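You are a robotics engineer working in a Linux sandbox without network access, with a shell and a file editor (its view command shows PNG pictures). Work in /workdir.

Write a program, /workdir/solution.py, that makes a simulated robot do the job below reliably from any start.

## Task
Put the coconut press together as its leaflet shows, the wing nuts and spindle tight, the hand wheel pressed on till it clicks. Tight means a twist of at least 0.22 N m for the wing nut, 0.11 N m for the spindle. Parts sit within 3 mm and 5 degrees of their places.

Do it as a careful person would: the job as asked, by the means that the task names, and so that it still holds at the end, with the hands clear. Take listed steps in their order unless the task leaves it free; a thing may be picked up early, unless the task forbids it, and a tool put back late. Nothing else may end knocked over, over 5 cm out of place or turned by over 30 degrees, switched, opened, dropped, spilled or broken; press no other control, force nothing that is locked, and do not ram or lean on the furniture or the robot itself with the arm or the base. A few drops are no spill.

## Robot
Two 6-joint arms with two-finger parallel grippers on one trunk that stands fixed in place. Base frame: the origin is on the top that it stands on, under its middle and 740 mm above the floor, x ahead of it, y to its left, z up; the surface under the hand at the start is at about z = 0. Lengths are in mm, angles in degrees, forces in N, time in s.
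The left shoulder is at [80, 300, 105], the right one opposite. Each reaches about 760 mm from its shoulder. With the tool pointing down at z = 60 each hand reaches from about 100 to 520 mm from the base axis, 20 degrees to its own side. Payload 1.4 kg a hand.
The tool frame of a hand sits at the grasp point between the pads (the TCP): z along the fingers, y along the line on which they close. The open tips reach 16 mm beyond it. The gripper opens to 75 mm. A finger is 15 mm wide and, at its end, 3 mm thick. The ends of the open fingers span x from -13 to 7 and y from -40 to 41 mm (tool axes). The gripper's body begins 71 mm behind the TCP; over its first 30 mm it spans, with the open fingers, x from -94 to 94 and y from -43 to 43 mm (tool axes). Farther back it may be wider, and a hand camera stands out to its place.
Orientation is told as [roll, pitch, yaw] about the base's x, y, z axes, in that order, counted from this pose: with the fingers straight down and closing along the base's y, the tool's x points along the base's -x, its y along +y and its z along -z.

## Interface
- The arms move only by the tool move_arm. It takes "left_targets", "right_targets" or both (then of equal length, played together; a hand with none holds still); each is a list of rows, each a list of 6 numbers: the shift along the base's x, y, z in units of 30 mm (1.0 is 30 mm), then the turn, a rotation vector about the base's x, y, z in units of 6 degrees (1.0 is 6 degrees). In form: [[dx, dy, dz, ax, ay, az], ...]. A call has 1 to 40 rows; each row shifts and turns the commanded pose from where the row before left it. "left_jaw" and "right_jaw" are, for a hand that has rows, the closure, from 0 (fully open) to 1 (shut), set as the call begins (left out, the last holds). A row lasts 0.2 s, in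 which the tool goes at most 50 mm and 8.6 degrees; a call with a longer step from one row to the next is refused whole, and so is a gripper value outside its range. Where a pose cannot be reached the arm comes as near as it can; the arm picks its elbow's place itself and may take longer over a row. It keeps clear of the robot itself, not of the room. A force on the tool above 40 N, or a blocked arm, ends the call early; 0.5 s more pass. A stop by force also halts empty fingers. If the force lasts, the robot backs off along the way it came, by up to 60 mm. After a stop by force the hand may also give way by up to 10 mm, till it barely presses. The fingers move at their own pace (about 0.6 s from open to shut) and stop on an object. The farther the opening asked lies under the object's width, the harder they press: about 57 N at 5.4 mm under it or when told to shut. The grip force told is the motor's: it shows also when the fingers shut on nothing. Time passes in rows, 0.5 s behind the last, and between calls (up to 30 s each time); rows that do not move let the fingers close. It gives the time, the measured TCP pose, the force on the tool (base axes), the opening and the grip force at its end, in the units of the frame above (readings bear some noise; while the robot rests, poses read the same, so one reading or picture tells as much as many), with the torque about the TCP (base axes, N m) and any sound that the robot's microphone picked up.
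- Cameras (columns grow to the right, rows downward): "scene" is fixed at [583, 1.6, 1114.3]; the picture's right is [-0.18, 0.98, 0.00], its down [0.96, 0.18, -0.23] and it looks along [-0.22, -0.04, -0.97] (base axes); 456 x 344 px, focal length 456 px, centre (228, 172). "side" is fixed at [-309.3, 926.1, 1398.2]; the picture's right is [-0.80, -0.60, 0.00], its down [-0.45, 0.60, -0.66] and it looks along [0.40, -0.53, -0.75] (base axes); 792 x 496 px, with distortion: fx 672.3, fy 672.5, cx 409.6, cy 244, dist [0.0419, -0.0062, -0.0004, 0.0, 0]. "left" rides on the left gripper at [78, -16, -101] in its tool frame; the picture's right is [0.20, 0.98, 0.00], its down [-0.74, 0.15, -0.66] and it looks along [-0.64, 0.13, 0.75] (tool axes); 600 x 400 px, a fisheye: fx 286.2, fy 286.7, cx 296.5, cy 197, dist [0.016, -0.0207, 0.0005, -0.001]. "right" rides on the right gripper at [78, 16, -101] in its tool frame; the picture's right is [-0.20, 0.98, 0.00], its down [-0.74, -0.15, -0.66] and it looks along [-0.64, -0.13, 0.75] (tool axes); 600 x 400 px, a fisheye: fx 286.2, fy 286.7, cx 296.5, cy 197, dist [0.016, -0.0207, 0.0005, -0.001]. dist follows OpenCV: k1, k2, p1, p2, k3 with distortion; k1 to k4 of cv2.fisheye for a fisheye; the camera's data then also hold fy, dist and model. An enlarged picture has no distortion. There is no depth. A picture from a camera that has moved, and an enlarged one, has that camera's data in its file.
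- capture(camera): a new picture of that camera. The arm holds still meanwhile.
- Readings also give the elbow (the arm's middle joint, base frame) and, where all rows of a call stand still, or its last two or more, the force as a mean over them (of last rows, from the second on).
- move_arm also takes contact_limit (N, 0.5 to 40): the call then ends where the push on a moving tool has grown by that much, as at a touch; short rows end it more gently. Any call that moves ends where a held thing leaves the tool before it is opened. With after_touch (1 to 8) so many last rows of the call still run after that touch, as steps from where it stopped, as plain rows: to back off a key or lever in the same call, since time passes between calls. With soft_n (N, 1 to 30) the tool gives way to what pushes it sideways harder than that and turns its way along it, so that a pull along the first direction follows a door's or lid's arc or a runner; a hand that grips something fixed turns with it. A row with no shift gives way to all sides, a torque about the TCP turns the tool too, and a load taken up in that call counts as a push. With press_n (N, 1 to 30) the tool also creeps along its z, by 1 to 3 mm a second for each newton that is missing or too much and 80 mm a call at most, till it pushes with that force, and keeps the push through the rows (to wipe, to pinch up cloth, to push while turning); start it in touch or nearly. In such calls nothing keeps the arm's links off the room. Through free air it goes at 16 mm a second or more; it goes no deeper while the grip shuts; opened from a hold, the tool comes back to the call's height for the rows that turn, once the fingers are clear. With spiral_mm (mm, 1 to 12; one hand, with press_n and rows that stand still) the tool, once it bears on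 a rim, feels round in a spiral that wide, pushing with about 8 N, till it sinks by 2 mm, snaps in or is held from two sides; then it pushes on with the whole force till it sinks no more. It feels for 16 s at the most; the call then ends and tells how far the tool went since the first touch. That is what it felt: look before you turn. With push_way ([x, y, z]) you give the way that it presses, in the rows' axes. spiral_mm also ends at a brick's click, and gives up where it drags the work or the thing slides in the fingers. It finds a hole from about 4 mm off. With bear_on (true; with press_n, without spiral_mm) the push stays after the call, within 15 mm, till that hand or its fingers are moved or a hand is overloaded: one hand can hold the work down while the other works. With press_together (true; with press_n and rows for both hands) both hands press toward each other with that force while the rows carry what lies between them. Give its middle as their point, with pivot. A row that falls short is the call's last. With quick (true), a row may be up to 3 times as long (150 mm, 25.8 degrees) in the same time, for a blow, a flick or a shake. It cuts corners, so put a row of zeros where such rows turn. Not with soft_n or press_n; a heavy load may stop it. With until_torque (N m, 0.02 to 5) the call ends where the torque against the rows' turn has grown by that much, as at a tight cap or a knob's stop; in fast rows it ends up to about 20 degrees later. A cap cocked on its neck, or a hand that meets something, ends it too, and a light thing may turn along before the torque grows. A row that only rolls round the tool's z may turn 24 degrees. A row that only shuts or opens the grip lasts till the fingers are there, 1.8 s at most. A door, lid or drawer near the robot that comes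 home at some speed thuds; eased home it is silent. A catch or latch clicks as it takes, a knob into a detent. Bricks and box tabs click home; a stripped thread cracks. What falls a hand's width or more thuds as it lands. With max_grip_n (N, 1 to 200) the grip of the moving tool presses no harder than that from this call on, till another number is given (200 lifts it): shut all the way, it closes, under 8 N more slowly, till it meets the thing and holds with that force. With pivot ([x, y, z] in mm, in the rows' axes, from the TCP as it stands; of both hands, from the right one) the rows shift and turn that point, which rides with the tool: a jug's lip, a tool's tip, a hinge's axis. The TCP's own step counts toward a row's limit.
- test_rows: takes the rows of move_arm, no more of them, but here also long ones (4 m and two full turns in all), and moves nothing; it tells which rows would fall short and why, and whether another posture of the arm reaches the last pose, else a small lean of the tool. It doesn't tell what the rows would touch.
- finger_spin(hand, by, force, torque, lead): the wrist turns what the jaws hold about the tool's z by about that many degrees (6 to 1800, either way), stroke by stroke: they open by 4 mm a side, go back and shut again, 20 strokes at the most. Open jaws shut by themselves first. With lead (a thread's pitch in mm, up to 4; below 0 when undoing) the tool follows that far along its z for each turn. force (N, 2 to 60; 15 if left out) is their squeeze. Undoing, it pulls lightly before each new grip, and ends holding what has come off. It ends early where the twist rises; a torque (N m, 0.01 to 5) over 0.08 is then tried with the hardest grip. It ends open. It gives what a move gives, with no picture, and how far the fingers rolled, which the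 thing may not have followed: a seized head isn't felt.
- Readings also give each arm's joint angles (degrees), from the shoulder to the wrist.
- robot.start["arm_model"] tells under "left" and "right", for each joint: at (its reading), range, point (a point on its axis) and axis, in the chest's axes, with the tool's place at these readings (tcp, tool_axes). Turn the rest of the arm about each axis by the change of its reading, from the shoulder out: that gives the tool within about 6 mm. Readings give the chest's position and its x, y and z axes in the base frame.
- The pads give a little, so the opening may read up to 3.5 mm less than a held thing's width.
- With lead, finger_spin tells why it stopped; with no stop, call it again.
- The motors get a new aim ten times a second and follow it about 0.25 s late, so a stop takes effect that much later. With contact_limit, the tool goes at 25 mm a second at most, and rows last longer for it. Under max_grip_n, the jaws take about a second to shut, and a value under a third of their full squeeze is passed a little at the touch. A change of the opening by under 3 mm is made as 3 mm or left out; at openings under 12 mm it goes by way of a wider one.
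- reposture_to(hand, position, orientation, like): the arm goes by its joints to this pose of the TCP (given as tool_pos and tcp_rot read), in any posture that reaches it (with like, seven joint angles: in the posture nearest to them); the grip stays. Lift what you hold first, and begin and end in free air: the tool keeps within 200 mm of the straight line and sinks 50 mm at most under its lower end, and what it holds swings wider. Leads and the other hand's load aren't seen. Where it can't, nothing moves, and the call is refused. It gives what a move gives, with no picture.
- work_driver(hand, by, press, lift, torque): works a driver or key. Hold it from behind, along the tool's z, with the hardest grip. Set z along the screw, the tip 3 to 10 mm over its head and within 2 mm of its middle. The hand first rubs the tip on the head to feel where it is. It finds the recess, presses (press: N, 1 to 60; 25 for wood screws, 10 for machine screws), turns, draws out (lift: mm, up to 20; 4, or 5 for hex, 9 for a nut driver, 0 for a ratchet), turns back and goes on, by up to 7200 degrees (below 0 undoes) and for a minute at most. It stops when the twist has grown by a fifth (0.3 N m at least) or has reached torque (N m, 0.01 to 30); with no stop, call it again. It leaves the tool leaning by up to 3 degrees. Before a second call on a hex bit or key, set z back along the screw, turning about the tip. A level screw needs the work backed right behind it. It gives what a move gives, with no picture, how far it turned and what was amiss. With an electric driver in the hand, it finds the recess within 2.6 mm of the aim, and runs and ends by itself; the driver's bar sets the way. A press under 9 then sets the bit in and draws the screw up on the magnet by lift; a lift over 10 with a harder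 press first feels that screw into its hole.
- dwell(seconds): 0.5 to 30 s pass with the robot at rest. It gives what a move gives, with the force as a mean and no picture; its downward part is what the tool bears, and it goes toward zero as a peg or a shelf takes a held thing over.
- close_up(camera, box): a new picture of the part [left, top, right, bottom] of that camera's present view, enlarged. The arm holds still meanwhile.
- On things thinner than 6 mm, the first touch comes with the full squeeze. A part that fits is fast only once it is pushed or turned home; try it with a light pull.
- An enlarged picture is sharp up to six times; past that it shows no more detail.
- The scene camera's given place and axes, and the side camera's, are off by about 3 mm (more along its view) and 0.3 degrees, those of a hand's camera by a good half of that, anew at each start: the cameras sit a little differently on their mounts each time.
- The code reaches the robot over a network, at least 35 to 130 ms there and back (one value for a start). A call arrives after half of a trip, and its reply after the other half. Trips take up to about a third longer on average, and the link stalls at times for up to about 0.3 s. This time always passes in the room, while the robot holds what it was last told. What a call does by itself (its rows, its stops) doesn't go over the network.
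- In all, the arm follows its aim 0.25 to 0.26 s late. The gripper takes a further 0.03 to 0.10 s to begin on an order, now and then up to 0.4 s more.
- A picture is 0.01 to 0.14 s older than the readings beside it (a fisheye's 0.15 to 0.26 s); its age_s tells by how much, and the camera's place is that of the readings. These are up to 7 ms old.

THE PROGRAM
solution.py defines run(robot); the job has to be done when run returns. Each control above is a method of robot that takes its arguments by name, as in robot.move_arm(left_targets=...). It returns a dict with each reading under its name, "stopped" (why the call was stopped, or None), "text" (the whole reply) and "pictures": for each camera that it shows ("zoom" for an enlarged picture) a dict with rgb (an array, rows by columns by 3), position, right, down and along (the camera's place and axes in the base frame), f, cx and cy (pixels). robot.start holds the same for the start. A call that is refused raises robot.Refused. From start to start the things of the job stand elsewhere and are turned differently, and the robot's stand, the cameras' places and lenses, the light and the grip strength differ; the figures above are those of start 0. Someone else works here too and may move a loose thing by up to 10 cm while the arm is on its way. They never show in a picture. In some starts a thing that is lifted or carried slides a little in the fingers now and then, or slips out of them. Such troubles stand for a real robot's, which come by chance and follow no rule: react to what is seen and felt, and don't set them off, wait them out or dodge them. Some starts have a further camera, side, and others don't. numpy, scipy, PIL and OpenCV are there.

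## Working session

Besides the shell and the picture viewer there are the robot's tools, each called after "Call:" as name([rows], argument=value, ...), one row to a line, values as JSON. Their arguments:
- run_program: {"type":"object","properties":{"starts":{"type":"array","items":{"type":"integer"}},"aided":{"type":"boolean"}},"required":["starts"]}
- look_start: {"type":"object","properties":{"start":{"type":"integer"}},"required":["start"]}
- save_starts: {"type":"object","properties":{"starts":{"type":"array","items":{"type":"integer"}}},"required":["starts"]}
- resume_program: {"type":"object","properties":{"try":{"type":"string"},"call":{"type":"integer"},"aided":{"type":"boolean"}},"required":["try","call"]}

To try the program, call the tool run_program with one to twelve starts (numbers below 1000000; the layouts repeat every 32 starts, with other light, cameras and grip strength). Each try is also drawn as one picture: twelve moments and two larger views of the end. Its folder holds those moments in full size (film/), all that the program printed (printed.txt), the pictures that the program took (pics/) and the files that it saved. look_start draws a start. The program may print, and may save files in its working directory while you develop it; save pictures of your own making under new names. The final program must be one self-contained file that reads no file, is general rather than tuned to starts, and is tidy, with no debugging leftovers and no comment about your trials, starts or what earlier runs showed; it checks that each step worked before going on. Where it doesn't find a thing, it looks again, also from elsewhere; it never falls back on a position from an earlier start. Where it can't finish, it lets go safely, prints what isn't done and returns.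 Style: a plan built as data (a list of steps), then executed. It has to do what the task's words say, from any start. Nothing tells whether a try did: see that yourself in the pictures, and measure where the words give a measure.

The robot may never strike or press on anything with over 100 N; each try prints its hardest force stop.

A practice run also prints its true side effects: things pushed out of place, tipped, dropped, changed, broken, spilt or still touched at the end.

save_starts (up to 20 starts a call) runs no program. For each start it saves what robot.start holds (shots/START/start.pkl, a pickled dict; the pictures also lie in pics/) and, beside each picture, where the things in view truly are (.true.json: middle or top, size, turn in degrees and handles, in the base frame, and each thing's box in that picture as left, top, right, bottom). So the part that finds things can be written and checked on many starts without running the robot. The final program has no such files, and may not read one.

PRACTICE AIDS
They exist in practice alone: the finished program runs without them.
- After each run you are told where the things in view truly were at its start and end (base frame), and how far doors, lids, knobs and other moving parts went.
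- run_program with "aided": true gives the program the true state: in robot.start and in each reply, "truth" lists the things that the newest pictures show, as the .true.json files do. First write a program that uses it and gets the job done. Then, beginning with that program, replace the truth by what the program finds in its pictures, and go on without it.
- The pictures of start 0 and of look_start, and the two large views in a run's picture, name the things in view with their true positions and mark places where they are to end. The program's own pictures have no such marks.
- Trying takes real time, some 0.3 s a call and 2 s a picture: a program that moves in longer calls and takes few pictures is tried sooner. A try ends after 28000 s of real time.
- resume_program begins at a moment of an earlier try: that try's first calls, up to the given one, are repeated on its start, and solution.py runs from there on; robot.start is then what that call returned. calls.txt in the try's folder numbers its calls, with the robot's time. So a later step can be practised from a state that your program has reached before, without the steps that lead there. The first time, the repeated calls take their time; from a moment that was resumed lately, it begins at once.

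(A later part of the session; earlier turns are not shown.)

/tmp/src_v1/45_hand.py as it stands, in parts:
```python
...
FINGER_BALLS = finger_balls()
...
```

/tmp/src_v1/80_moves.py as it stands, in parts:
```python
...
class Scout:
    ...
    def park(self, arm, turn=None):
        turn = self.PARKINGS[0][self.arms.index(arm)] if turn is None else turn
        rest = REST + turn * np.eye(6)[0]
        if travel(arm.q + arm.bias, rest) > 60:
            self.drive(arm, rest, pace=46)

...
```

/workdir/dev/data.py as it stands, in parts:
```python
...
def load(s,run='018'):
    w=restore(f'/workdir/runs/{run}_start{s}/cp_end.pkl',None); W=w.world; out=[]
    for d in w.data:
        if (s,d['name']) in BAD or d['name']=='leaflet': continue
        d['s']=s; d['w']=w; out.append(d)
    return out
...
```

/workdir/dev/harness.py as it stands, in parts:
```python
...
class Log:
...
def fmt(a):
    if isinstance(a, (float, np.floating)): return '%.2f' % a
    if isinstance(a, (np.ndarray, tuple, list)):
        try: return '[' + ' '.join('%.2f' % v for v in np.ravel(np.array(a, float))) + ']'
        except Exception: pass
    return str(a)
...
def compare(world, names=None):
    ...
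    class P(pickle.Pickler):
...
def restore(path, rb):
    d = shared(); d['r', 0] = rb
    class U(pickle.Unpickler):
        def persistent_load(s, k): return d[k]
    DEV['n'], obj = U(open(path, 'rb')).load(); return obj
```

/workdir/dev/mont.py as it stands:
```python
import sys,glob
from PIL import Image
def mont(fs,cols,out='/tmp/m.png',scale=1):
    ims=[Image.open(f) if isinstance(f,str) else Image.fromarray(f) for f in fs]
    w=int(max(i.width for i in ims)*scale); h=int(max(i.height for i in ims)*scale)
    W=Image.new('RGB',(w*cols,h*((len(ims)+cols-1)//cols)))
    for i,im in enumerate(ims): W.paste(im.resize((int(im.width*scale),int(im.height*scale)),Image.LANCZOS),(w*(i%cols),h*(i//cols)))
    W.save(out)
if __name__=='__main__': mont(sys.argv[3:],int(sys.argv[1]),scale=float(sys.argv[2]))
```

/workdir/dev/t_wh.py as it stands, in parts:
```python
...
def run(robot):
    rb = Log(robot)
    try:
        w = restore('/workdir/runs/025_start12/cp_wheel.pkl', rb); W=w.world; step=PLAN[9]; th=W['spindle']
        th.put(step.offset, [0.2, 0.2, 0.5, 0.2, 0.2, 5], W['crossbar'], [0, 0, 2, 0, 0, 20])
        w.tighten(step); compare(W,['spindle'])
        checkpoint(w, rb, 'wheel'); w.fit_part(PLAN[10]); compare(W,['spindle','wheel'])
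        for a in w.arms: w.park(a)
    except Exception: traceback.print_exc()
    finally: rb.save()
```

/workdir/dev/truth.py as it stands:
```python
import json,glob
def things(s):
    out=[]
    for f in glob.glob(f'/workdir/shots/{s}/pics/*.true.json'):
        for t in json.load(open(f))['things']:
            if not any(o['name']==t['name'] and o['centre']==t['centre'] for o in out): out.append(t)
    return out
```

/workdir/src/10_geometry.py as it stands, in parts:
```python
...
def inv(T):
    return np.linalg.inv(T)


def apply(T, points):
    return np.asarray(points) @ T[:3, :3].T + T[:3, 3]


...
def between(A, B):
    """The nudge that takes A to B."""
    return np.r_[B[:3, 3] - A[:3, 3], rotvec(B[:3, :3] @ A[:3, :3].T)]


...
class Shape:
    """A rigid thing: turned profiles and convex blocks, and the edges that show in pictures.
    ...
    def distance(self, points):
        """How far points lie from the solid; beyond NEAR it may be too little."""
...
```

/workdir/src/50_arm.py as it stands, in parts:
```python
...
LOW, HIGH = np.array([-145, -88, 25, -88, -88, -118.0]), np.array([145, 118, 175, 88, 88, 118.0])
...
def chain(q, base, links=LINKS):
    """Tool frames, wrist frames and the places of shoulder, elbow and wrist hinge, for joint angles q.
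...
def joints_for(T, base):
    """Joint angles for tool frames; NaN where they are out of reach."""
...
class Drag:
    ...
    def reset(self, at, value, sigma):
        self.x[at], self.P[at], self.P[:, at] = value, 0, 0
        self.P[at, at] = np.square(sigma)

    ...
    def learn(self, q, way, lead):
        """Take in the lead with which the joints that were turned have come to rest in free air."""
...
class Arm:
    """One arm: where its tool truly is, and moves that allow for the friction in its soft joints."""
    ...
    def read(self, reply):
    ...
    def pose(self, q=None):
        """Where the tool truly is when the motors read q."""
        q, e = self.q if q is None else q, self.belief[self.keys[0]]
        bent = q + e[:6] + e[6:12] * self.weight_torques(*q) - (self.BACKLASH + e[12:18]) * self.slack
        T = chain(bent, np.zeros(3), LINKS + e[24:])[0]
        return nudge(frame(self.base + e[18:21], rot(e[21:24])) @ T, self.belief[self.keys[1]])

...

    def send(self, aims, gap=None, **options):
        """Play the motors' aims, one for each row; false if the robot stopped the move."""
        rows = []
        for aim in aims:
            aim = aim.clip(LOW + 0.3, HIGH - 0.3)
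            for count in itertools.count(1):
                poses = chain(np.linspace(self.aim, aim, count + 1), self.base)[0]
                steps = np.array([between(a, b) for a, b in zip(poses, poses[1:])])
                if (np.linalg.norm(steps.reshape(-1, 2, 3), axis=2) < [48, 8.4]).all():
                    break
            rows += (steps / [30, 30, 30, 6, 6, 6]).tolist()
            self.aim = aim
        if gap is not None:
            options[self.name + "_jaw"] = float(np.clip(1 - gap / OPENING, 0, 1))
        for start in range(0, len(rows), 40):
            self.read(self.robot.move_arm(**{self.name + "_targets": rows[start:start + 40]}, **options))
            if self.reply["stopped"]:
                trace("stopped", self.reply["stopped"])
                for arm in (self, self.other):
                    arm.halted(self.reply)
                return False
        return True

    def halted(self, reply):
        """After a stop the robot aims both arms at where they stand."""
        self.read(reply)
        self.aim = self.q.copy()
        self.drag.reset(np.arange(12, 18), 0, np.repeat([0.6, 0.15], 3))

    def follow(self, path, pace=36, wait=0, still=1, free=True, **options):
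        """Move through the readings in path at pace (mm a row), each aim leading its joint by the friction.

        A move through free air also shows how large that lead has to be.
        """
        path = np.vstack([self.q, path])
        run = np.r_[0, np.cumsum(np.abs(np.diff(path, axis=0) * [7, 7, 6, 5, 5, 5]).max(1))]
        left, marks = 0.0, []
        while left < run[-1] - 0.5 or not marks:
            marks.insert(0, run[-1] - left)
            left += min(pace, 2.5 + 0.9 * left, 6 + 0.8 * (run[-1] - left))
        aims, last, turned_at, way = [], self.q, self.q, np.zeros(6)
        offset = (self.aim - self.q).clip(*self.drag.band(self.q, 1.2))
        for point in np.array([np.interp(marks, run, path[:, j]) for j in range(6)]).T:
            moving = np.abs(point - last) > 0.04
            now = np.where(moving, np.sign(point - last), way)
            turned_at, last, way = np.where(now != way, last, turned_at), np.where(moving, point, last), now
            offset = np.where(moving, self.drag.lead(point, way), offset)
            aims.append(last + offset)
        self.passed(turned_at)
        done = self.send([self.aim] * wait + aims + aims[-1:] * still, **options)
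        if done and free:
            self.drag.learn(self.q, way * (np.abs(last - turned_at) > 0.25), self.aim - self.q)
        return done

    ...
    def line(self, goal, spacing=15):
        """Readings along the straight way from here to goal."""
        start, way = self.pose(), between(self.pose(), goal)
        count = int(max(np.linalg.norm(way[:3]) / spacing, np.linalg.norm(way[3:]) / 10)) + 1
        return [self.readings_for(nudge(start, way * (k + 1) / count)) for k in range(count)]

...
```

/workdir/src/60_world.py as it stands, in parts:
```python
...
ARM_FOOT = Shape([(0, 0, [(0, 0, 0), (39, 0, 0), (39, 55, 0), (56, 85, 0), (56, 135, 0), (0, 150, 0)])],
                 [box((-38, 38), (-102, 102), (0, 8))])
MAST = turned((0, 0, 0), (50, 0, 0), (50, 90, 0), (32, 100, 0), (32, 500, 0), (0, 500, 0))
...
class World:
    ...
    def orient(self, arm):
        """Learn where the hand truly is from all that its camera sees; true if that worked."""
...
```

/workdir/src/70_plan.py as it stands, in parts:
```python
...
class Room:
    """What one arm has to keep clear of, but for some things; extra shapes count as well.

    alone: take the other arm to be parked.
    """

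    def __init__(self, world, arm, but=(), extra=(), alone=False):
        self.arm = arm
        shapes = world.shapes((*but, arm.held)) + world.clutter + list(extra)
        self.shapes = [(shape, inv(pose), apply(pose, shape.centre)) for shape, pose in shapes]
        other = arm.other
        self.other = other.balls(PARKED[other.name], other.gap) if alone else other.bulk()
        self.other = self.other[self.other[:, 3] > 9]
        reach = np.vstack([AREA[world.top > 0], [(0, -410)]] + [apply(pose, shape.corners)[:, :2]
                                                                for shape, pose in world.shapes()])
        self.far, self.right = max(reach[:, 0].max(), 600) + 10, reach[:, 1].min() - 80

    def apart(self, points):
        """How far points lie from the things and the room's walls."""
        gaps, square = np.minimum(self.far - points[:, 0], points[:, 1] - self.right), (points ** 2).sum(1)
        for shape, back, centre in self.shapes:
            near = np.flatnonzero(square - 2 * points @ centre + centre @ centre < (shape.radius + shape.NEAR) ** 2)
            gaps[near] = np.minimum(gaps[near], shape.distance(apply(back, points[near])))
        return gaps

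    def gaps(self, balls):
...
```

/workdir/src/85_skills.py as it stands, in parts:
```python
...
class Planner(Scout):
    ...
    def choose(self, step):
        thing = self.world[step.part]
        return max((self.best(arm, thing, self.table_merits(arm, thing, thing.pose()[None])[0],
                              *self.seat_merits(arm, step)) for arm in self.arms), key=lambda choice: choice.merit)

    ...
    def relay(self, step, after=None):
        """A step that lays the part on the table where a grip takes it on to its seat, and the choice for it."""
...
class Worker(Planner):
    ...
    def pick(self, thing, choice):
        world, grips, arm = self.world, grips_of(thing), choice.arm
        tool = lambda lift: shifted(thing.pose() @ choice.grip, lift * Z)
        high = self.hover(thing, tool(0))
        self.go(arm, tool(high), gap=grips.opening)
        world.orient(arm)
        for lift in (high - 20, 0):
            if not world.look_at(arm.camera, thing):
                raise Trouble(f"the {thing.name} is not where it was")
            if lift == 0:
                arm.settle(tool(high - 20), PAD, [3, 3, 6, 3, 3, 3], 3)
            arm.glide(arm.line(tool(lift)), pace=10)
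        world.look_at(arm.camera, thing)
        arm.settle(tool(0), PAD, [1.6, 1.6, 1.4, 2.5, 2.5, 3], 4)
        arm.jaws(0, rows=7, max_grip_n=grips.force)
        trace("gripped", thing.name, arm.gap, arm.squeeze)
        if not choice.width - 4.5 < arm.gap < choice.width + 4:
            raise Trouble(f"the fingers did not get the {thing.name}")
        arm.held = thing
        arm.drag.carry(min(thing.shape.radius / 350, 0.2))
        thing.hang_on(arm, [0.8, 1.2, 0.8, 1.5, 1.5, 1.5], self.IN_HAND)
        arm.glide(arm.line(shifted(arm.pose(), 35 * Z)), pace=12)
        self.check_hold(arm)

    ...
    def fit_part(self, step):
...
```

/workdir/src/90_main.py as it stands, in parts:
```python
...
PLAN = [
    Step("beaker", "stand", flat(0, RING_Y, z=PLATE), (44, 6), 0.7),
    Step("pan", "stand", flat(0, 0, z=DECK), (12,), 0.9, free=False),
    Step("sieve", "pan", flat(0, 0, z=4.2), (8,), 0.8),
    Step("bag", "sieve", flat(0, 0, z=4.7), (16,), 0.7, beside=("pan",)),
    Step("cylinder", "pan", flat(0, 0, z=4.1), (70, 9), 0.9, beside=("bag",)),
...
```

```bash
cd /workdir; cat > /tmp/f.py <<'E'
exec(open('/workdir/dev/lib.py').read())
rows=pickle.load(open('/tmp/rows.pkl','rb')); F=np.load('/tmp/F.npy'); keep=F[:,2::3].min(1)>75
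rows=[r for r,k in zip(rows,keep) if k]; F=F[keep]
bad=np.array([r[0]>0 for r in rows]); m=np.minimum(F[:,0::3].min(1)-12,F[:,1::3].min(1))
for k in np.flatnonzero(bad&(m>68))[:22]: print('bad',rows[k][0],rows[k][8],rows[k][1].round(0),(rows[k][2][:3,3]-rows[k][7]*[1,1,0]).round(0),'base',F[k,0::3].round(0),'upper',F[k,1::3].round(0))
for k in np.flatnonzero(~bad&(m<45))[:16]: print('good',rows[k][8],rows[k][1].round(0),(rows[k][2][:3,3]-rows[k][7]*[1,1,0]).round(0),'base',F[k,0::3].round(0),'upper',F[k,1::3].round(0))
E
python3 /tmp/f.py
```

```text
bad 14.0 right [ 78. -41. 164.   3.  13.   9.] [ 81. 239.  44.] base [190. 124. 104.  92.] upper [173. 111. 105.  81.]
bad 9.0 right [-29. -17. 150.  56.  18. -67.] [  57. -136.   22.] base [ 81.  93. 131. 162.] upper [ 71.  76. 116. 134.]
bad 37.0 right [-86. -41. 159.  34. -61. -58.] [ 140. -149.   67.] base [121. 108.  88. 114.] upper [107.  93.  92. 101.]
bad 34.0 left [ 83. -10. 142.  60.   7. -27.] [ 52. 102.  22.] base [ 81.  98.  89. 190.] upper [ 73.  78.  76. 156.]
bad 13.0 right [ 79. -42. 159.  18.   9.   9.] [ 63. 221.  45.] base [176. 129.  82. 114.] upper [157. 117.  75. 102.]
bad 45.0 right [-104.  -26.  157.   42.  -17.  114.] [  42. -190.    8.] base [ 81.  88. 151. 128.] upper [ 86.  78. 133. 109.]
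bad 21.0 right [-102.  -38.  160.   35.  -61.  -64.] [  92. -176.   50.] base [116. 104.  88. 111.] upper [104.  90.  98.  98.]
bad 11.0 right [-94. -15. 143.  59. -10.  56.] [  55. -137.   30.] base [ 91. 104. 150. 188.] upper [ 74.  85. 134. 154.]
bad 7.0 left [ 44. -11. 145.  55. -17.  60.] [ 36. 151.  20.] base [ 95. 107. 132. 182.] upper [ 81.  89. 121. 148.]
bad 12.0 right [-55. -26. 152.  48.  31.  77.] [  50. -155.   11.] base [ 95. 101. 138. 150.] upper [ 85.  83. 119. 128.]
bad 24.0 right [-103.  -39.  162.   33.  -52.  -60.] [  70. -177.   31.] base [111.  99.  80. 105.] upper [102.  85.  92.  92.]
bad 6.0 right [  25.  -16.  153.   65.  -65. -113.] [ 44. 167.  48.] base [ 89.  89.  95. 136.] upper [ 82.  74. 101. 118.]
bad 7.0 right [ 68. -42. 159.  20. -40. -35.] [ -2. 226.  56.] base [151. 124.  89. 113.] upper [134. 112.  85. 101.]
bad 12.0 left [ 75. -22. 149.  53.  11. -91.] [113. 129.  23.] base [ 92. 103. 151. 162.] upper [ 79.  84. 134. 136.]
bad 29.0 right [-81. -24. 149.  57. -22. -96.] [  44. -138.   11.] base [ 84.  95. 138. 160.] upper [ 70.  76. 120. 136.]
bad 3.0 right [-35. -19. 148.  59.  23. -71.] [  40. -154.   41.] base [ 86.  98. 141. 165.] upper [ 72.  79. 126. 140.]
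bad 40.0 right [-120.  -12.  149.   64.  -50. -117.] [  28. -153.   19.] base [ 83.  93. 126. 152.] upper [ 76.  77. 116. 134.]
bad 7.0 right [-111.  -11.  146.   56.  -48. -104.] [  33. -181.   20.] base [113. 122. 148. 180.] upper [102. 106. 141. 146.]
bad 20.0 right [-90. -24. 148.  56.   1.  77.] [  40. -139.   18.] base [ 84.  96. 138. 165.] upper [ 70.  76. 121. 138.]
bad 3.0 right [ 70. -16. 144.  59.  12. -58.] [109.  93.  30.] base [ 86.  98. 123. 181.] upper [ 69.  80. 112. 150.]
bad 21.0 right [ 72. -12. 134.  70. -11.  41.] [-17. 137.  64.] base [ 95. 111. 145. 210.] upper [ 76.  94. 123. 176.]
bad 15.0 left [ 95. -38. 158.  22.  28.  31.] [ 41. 217.  38.] base [153. 129.  80. 120.] upper [137. 117.  76. 106.]
good right [-78. -31. 141.  57.   4.  16.] [  32. -143.   59.] base [118. 112.  54. 188.] upper [100.  96.  45. 158.]
good left [-13.  -8. 143.  57.  -7.  28.] [117.  15.  12.] base [ 84. 100.  59. 190.] upper [ 78.  81.  45. 154.]
good left [-21.   8. 133.  64.  -6.  14.] [124. -17.  17.] base [ 99. 135.  76. 229.] upper [110. 115.  44. 179.]
good left [-58.  -1. 132.  68.   0.  -1.] [  63. -106.   41.] base [118. 138.  77. 226.] upper [116. 118.  42. 181.]
good left [  5. -12. 143.  61.   3. -12.] [101.  -9.  22.] base [ 85. 100.  52. 185.] upper [ 83.  80.  37. 154.]
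good right [ 60. -11. 131.  79.   6. -17.] [73. 66. 82.] base [ 72. 108.  93. 210.] upper [ 60.  88.  35. 182.]
good left [ 78. -45. 173.   0.  56.  34.] [159. 157.  39.] base [141.  91.  91.  53.] upper [132.  75. 109.  46.]
good left [ 30. -53. 170.  27.  45.  44.] [181.  -7.  16.] base [107.  71.  51.  64.] upper [106.  56.  76.  60.]
good left [-75. -26. 129.  81.   0.  -4.] [ 20. -92. 109.] base [ 90. 114.  94. 210.] upper [ 73.  98.  38. 186.]
good right [ -1. -37. 141.  59.   5.  16.] [141.  -4.  71.] base [110. 105.  48. 185.] upper [ 94.  90.  41. 158.]
good left [-43. -13. 138.  68.   2. -11.] [ 61. -78.  47.] base [ 84. 101.  64. 194.] upper [ 78.  84.  38. 166.]
good left [-75. -63. 134.  81. -11. -20.] [ 37. -67. 131.] base [ 71.  81.  69. 177.] upper [ 66.  81.  43. 174.]
good left [  3.  -6. 148.  59. -13.  30.] [68. 61.  8.] base [ 50.  70.  54. 165.] upper [ 53.  54.  43. 138.]
good left [ -9. -58. 159.  59. -48. -64.] [116.  80.  48.] base [ 69.  54.  68. 103.] upper [63. 41. 50. 95.]
good left [-35. -42. 146.  65. -10. -41.] [ 91. -63.  55.] base [ 62.  63.  77. 155.] upper [ 45.  49.  73. 144.]
good left [-31. -15. 132.  75.  -2.   9.] [ 97. -44.  75.] base [ 93. 114.  74. 210.] upper [ 81.  98.  27. 180.]
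```

```bash
cd /workdir; cat > /tmp/f.py <<'E'
exec(open('/workdir/dev/lib.py').read())
rows=pickle.load(open('/tmp/rows.pkl','rb')); F=np.load('/tmp/F.npy')
bad=np.array([r[0]>0 for r in rows]); G=[]
def boxd(P,c,h): return (np.linalg.norm((np.abs(P[:,:3]-c)-h).clip(0),axis=1)-P[:,3]).min()
for _,q,T,wr,sh,el,hi,base,name,H,C,Wb in rows:
    nf=2*len(FINGER_BALLS); g=[boxd(P,base*[1,1,0],[38,102,8]) for P in (H[:nf],H[nf:],C,Wb)]
    g.append(boxd(np.r_[el,0][None],[0,0,0],[0,0,900])); G.append(g)
F=np.c_[F,G]; names=[a+'-'+b for a in('finger','palm','cam','wrist') for b in('base','upper','mast')]+['f-plate','p-plate','c-plate','w-plate','elbow-mast']
th=np.array([F[~bad,k].min() for k in range(F.shape[1])])-1
cost=lambda th: (lambda rej: 2.5*(bad&~rej).sum()+(~bad&rej).sum())((F<th).any(1))
for it in range(5):
    for k in range(len(th)):
        c=[]
        for v in np.arange(0,160,2.): t=th.copy(); t[k]=v; c.append((cost(t),v))
        th[k]=min(c)[1]
print(dict(zip(names,th))); m=(F-th).min(1)
for x in (-10,-5,0,5,10,15): print(x,'bad accepted',(bad&(m>x)).sum(),'good rejected',(~bad&(m<=x)).sum())
for k in np.flatnonzero(bad&(m>6))[:14]: print('bad',rows[k][0],rows[k][8],rows[k][1].round(0),(rows[k][2][:3,3]).round(0),'base',F[k,0:12:3].round(0),'plate',F[k,12:].round(0),'mast',F[k,2:12:3].round(0))
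E
python3 /tmp/f.py
```

```text
{'finger-base': np.float64(68.0), 'finger-upper': np.float64(52.0), 'finger-mast': np.float64(26.0), 'palm-base': np.float64(0.0), 'palm-upper': np.float64(0.0), 'palm-mast': np.float64(0.0), 'cam-base': np.float64(60.0), 'cam-upper': np.float64(28.0), 'cam-mast': np.float64(30.0), 'wrist-base': np.float64(0.0), 'wrist-upper': np.float64(0.0), 'wrist-mast': np.float64(12.0), 'f-plate': np.float64(22.0), 'p-plate': np.float64(64.0), 'c-plate': np.float64(28.0), 'w-plate': np.float64(0.0), 'elbow-mast': np.float64(0.0)}
-10 bad accepted 163 good rejected 32
-5 bad accepted 99 good rejected 63
0 bad accepted 29 good rejected 120
5 bad accepted 12 good rejected 238
10 bad accepted 6 good rejected 347
15 bad accepted 4 good rejected 453
bad 23.0 left [ 64. -17. 138.  69.   4. -23.] [131. 380.  54.] base [ 79.  93.  86. 192.] plate [ 29. 109. 154. 186. 249.] mast [383. 396. 328. 442.]
bad 37.0 right [ 78.  -2. 121.  64.  -9.  68.] [ 41. -67.  70.] base [176. 191. 241. 273.] plate [102. 159. 214. 249. 294.] mast [36. 46. 46. 81.]
bad 13.0 right [ 63. -25. 149.  56.   4. -77.] [ 168. -207.   19.] base [ 81.  93. 133. 160.] plate [ 31.  75. 132. 157. 380.] mast [163. 160. 236. 155.]
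bad 29.0 right [ 89.  -7. 134.  70.  10. -31.] [ 113. -185.   54.] base [ 89. 111.  96. 211.] plate [ 29. 107. 157. 188. 317.] mast [116.  86. 154.  33.]
bad 3.0 right [ 70. -16. 144.  59.  12. -58.] [ 169. -207.   30.] base [ 86.  98. 123. 181.] plate [ 34.  79. 137. 162. 351.] mast [166. 145. 216. 123.]
bad 21.0 right [ 72. -12. 134.  70. -11.  41.] [  43. -163.   64.] base [ 95. 111. 145. 210.] plate [ 39. 116. 169. 196. 336.] mast [102. 114. 151. 113.]
bad 12.0 right [ 91. -28. 141.  63. -14. -74.] [  58. -151.   53.] base [ 87.  99. 126. 185.] plate [ 30. 112. 124. 203. 410.] mast [ 75.  89. 163.  58.]
bad 104.0 left [-82.  -8. 134.  63.  26. 110.] [ 49. 104.  29.] base [135. 147. 200. 220.] plate [ 53. 102. 127. 196. 322.] mast [ 50.  62. 125.  62.]
bad 7.0 left [ 78. -16. 133.  69.   3. -21.] [109. 419.  67.] base [105. 117.  97. 214.] plate [ 44. 128. 161. 212. 255.] mast [410. 418. 359. 458.]
bad 17.0 right [ 75. -10. 132.  73.  -7.  22.] [  54. -184.   67.] base [ 85. 111. 110. 213.] plate [ 42. 120. 169. 198. 330.] mast [ 97. 109. 161.  99.]
bad 23.0 left [ 64. -17. 138.  68.   4. -23.] [131. 380.  54.] base [ 79.  93.  86. 192.] plate [ 29. 109. 154. 186. 249.] mast [383. 396. 328. 442.]
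```

```bash
cd /workdir; cat > /tmp/f.py <<'E'
exec(open('/workdir/dev/lib.py').read())
rows=pickle.load(open('/tmp/rows.pkl','rb')); F=np.load('/tmp/F.npy')
bad=np.array([r[0]>0 for r in rows]); G=[]
for _,q,T,wr,sh,el,hi,base,name,H,C,Wb in rows:
    nf=2*len(FINGER_BALLS)
    G.append([(ARM_FOOT.distance(P[:,:3]-base*[1,1,0])-P[:,3]).min() for P in (H[:nf],H[nf:],C,Wb)]+[(MAST.distance(P[:,:3])-P[:,3]).min() for P in (np.vstack([H,C,Wb]),)])
G=np.array(G); print(Shape.NEAR)
for k in range(5):
    o=np.delete(G,k,1).min(1)>G[:,k]
    print(k,[(t,int((bad&o&(G[:,k]>=t)&(G[:,k]<t+5)).sum()),int((~bad&o&(G[:,k]>=t)&(G[:,k]<t+5)).sum())) for t in range(-10,50,5)])
for m in (10,15,20,25,30,35):
  for u in (0,35,50):
    ok=(G.min(1)>m)&(F[:,1:12:3].min(1)>u); print(m,u,(bad&ok).sum(),(~bad&~ok).sum(),end=' | ')
  print()
E
python3 /tmp/f.py; sed -n 140,167p src/10_geometry.py
```

```text
64.0
0 [(-10, 42, 0), (-5, 78, 2), (0, 46, 2), (5, 40, 14), (10, 31, 37), (15, 14, 45), (20, 14, 47), (25, 6, 60), (30, 1, 47), (35, 1, 37), (40, 1, 61), (45, 0, 34)]
1 [(-10, 1, 0), (-5, 7, 2), (0, 2, 3), (5, 2, 4), (10, 3, 0), (15, 0, 8), (20, 2, 5), (25, 0, 5), (30, 2, 40), (35, 0, 29), (40, 0, 10), (45, 0, 77)]
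2 [(-10, 35, 8), (-5, 33, 9), (0, 17, 13), (5, 21, 23), (10, 8, 33), (15, 6, 43), (20, 8, 38), (25, 2, 56), (30, 2, 34), (35, 0, 33), (40, 0, 93), (45, 0, 77)]
3 [(-10, 0, 0), (-5, 0, 0), (0, 0, 0), (5, 0, 1), (10, 0, 1), (15, 0, 4), (20, 0, 2), (25, 0, 6), (30, 0, 0), (35, 0, 4), (40, 0, 1), (45, 0, 3)]
4 [(-10, 4, 4), (-5, 1, 13), (0, 1, 10), (5, 1, 15), (10, 0, 10), (15, 1, 18), (20, 1, 12), (25, 1, 21), (30, 0, 14), (35, 0, 14), (40, 0, 8), (45, 0, 9)]
10 0 103 137 | 10 35 88 139 | 10 50 83 172 | 
15 0 62 219 | 15 35 51 221 | 15 50 48 244 | 
20 0 41 337 | 20 35 36 339 | 20 50 36 354 | 
25 0 16 440 | 25 35 15 442 | 25 50 15 454 | 
30 0 7 587 | 30 35 7 589 | 30 50 7 598 | 
35 0 2 724 | 35 35 2 726 | 35 50 2 731 | 

    def sections(self):
        return [self._section(profile) for _, _, profile in self.lathes]

    def _section(self, profile):
        """Distances from a profile, on a grid of half millimetres."""
        points = np.array(profile, float)[:, :2]
        if points[-1, 0] == 0:
            points = np.vstack([points, (0, points[0, 1])])
        low = np.array([0, points[:, 1].min() - self.NEAR])
        solid = np.zeros((2 * (points.max(0) + self.NEAR - low)).astype(int)[::-1] + 1, np.uint8)
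        cv2.fillPoly(solid, [np.round(2 * (points - low)).astype(np.int32)], 1)
        return low[1], ndimage.distance_transform_edt(solid == 0).T / 2

    def distance(self, points):
        """How far points lie from the solid; beyond NEAR it may be too little."""
        far = np.linalg.norm(points - points.clip(self.low, self.high), axis=1)
        near = far < self.NEAR
        p = points[near]
        found = [(p @ planes[:, :3].T + planes[:, 3]).max(1) for planes in self.planes]
        for (x, y, _), (floor, grid) in zip(self.lathes, self.sections):
            r, z = np.hypot(p[:, 0] - x, p[:, 1] - y), p[:, 2] - floor
            found.append(grid[(2 * r + 0.5).astype(int).clip(0, grid.shape[0] - 1),
                              (2 * z + 0.5).astype(int).clip(0, grid.shape[1] - 1)])
        far[near] = np.maximum(far[near], np.min(found, axis=0))
        return far
```

```bash
cd /workdir
python3 - <<'E'
p='src/70_plan.py'; s=open(p).read()
s=s.replace('''    alone: take the other arm to be parked.
    """
''','''    alone: take the other arm to be parked.
    """
    OWN = 17                                # the robot keeps its arms about this far from its own body
''')
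s=s.replace("self.shapes = [(shape, inv(pose), apply(pose, shape.centre)) for shape, pose in shapes]","self.shapes = [(shape, inv(pose), apply(pose, shape.centre)) for shape, pose in shapes]")
s=s.replace("gaps[near] = np.minimum(gaps[near], shape.distance(apply(back, points[near])))","margin = self.OWN * (shape in (ARM_FOOT, MAST))\n            gaps[near] = np.minimum(gaps[near], shape.distance(apply(back, points[near])) - margin)")
open(p,'w').write(s)
p='src/50_arm.py'; s=open(p).read()
s=s.replace('''    def send(self, aims, gap=None, **options):
        """Play the motors' aims, one for each row; false if the robot stopped the move."""
        rows = []
        for aim in aims:
            aim = aim.clip(LOW + 0.3, HIGH - 0.3)
            for count in itertools.count(1):
                poses = chain(np.linspace(self.aim, aim, count + 1), self.base)[0]
                steps = np.array([between(a, b) for a, b in zip(poses, poses[1:])])
                if (np.linalg.norm(steps.reshape(-1, 2, 3), axis=2) < [48, 8.4]).all():
                    break
            rows += (steps / [30, 30, 30, 6, 6, 6]).tolist()
            self.aim = aim
''','''    def rows(self, aims):
        rows = []
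        for last, aim in zip([self.aim, *aims], aims):
            for count in itertools.count(1):
                poses = chain(np.linspace(last, aim, count + 1), self.base)[0]
                steps = np.array([between(a, b) for a, b in zip(poses, poses[1:])])
                if (np.linalg.norm(steps.reshape(-1, 2, 3), axis=2) < [48, 8.4]).all():
                    break
            rows += (steps / [30, 30, 30, 6, 6, 6]).tolist()
        return rows

    def reaches(self, path):
        """Will the robot let the arm go through these readings, and on by the lead at their end?"""
        lead = self.drag.lead(path[-1], np.sign(path[-1] - self.q))
        rows = self.rows([*path, path[-1] + lead])[:40]
        return "short" not in self.robot.test_rows(**{self.name + "_targets": rows})["text"]

    def send(self, aims, gap=None, **options):
        """Play the motors' aims, one for each row; false if the robot stopped the move."""
        aims = np.clip(aims, LOW + 0.3, HIGH - 0.3)
        rows, self.aim = self.rows(aims), aims[-1]
''')
s=s.replace("self.drag.reset(np.arange(12, 18), 0, np.repeat([0.6, 0.15], 3))","self.drag.reset(np.arange(12, 18), 0, np.repeat([3, 0.8] if reply is self.reply else [0.6, 0.15], 3))")
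s=s.replace('''        self.read(reply)
        self.aim = self.q.copy()
        self.drag.reset(np.arange(12, 18), 0, np.repeat([3, 0.8] if reply is self.reply else [0.6, 0.15], 3))
''','''        self.drag.reset(np.arange(12, 18), 0, np.repeat([3, 0.8] if reply is self.reply else [0.6, 0.15], 3))
        self.read(reply)
        self.aim = self.q.copy()
''')
s=s.replace("self.drag.learn(self.q, way * (np.abs(last - turned_at) > 0.25), self.aim - self.q)","self.drag.learn(self.q, way * (np.abs(last - turned_at) > 0.25), self.aim - self.q)")
open(p,'w').write(s)
p='src/85_skills.py'; s=open(p).read()
s=s.replace("""        world.orient(arm)
        for lift in (high - 20, 0):""","""        world.orient(arm)
        trace("reaches", arm.reaches(arm.line(tool(-1))))
        for lift in (high - 20, 0):""")
open(p,'w').write(s)
E
python3 - <<'E'
s=open('/workdir/dev/t_wh.py').read()
a=s.index("        w = restore("); b=s.index("        for a in w.arms: w.park(a)")
s=s[:a]+"""        w = restore('/workdir/runs/026_start12/cp_wheel.pkl', rb); W=w.world
        W.arms[1].drag.reset(np.arange(12,18),0,np.repeat([3,.8],3))
        w.fit_part(PLAN[10]); compare(W,['spindle','wheel'])
"""+s[b:]
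open('/workdir/dev/t_wh.py','w').write(s)
E
cat > /tmp/g.py <<'E'
exec(open('/workdir/dev/lib.py').read()); exec(open('/workdir/dev/harness.py').read())
def trace(*a,**k): print(*[fmt(x) for x in a])
w=restore('/workdir/runs/026_start12/cp_wheel.pkl',None); c=w.choose(PLAN[10]); T=w.world['wheel'].pose()@c.grip; print(c.merit,c.arm.name,joints_for(T,c.arm.base))
if c.merit<1.1: w.relay(PLAN[10])
E
python3 /tmp/g.py; dev/mk.sh dev/t_wh.py
```

```text
0.0 left [-72.66    nan    nan    nan  13.09 -39.71]
relay wheel -1.00 1.20 left 0.00 [436.00 548.00 0.00] -117.70Traceback (most recent call last):
  File "/tmp/g.py", line 4, in <module>
    if c.merit<1.1: w.relay(PLAN[10])
                    ~~~~~~~^^^^^^^^^^
  File "/workdir/src/85_skills.py", line 99, in relay
    raise Trouble(f"no grip takes the {thing.name} to its seat")
Trouble: no grip takes the wheel to its seat
```

```bash
cd /workdir && wc src/*.py dev/*.py
```

```text
    11     26    202 src/00_head.py
   214   1326   9600 src/10_geometry.py
   178   1488   9965 src/20_parts.py
   229   1561  12526 src/30_view.py
    91    514   4020 src/40_belief.py
    44    314   2040 src/45_hand.py
   295   1972  15482 src/50_arm.py
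   279   1710  15847 src/60_world.py
   174   1068   8703 src/70_plan.py
    85    486   4314 src/80_moves.py
   238   1331  12585 src/85_skills.py
   136    848   7908 src/87_thread.py
    15    110    996 src/90_main.py
    74    327   4754 dev/ba.py
    82    243   4593 dev/base0.py
    25    189   2008 dev/c_stage1.py
    40    146   2841 dev/campose.py
    24     84   1922 dev/colours.py
    24     78   1514 dev/data.py
    30    120   2317 dev/errfit.py
    37    149   2553 dev/fingers.py
    24     88   1660 dev/grid.py
    68    520   4256 dev/harness.py
    33    133   2187 dev/lib.py
    62    305   4662 dev/measure.py
     9     37    543 dev/mont.py
    15     74    873 dev/moves.py
    15     56   1143 dev/plot.py
    34    147   3674 dev/shapes0.py
    61   1032   5871 dev/shapes1.py
    43    286   2627 dev/t_collect.py
    14     99    758 dev/t_fric.py
    29    100   1639 dev/t_nut.py
    48    164   3083 dev/t_nut2.py
    18     58    809 dev/t_nut3.py
    16     69    648 dev/t_plan.py
    17     57   1204 dev/t_rows.py
    23    157   1158 dev/t_servo.py
    22     64   1484 dev/t_sp.py
    10     27    333 dev/t_start.py
    27    177   1654 dev/t_stiff.py
    28    104   1945 dev/t_wh.py
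     7     25    271 dev/truth.py
  2948  17869 169172 total
```

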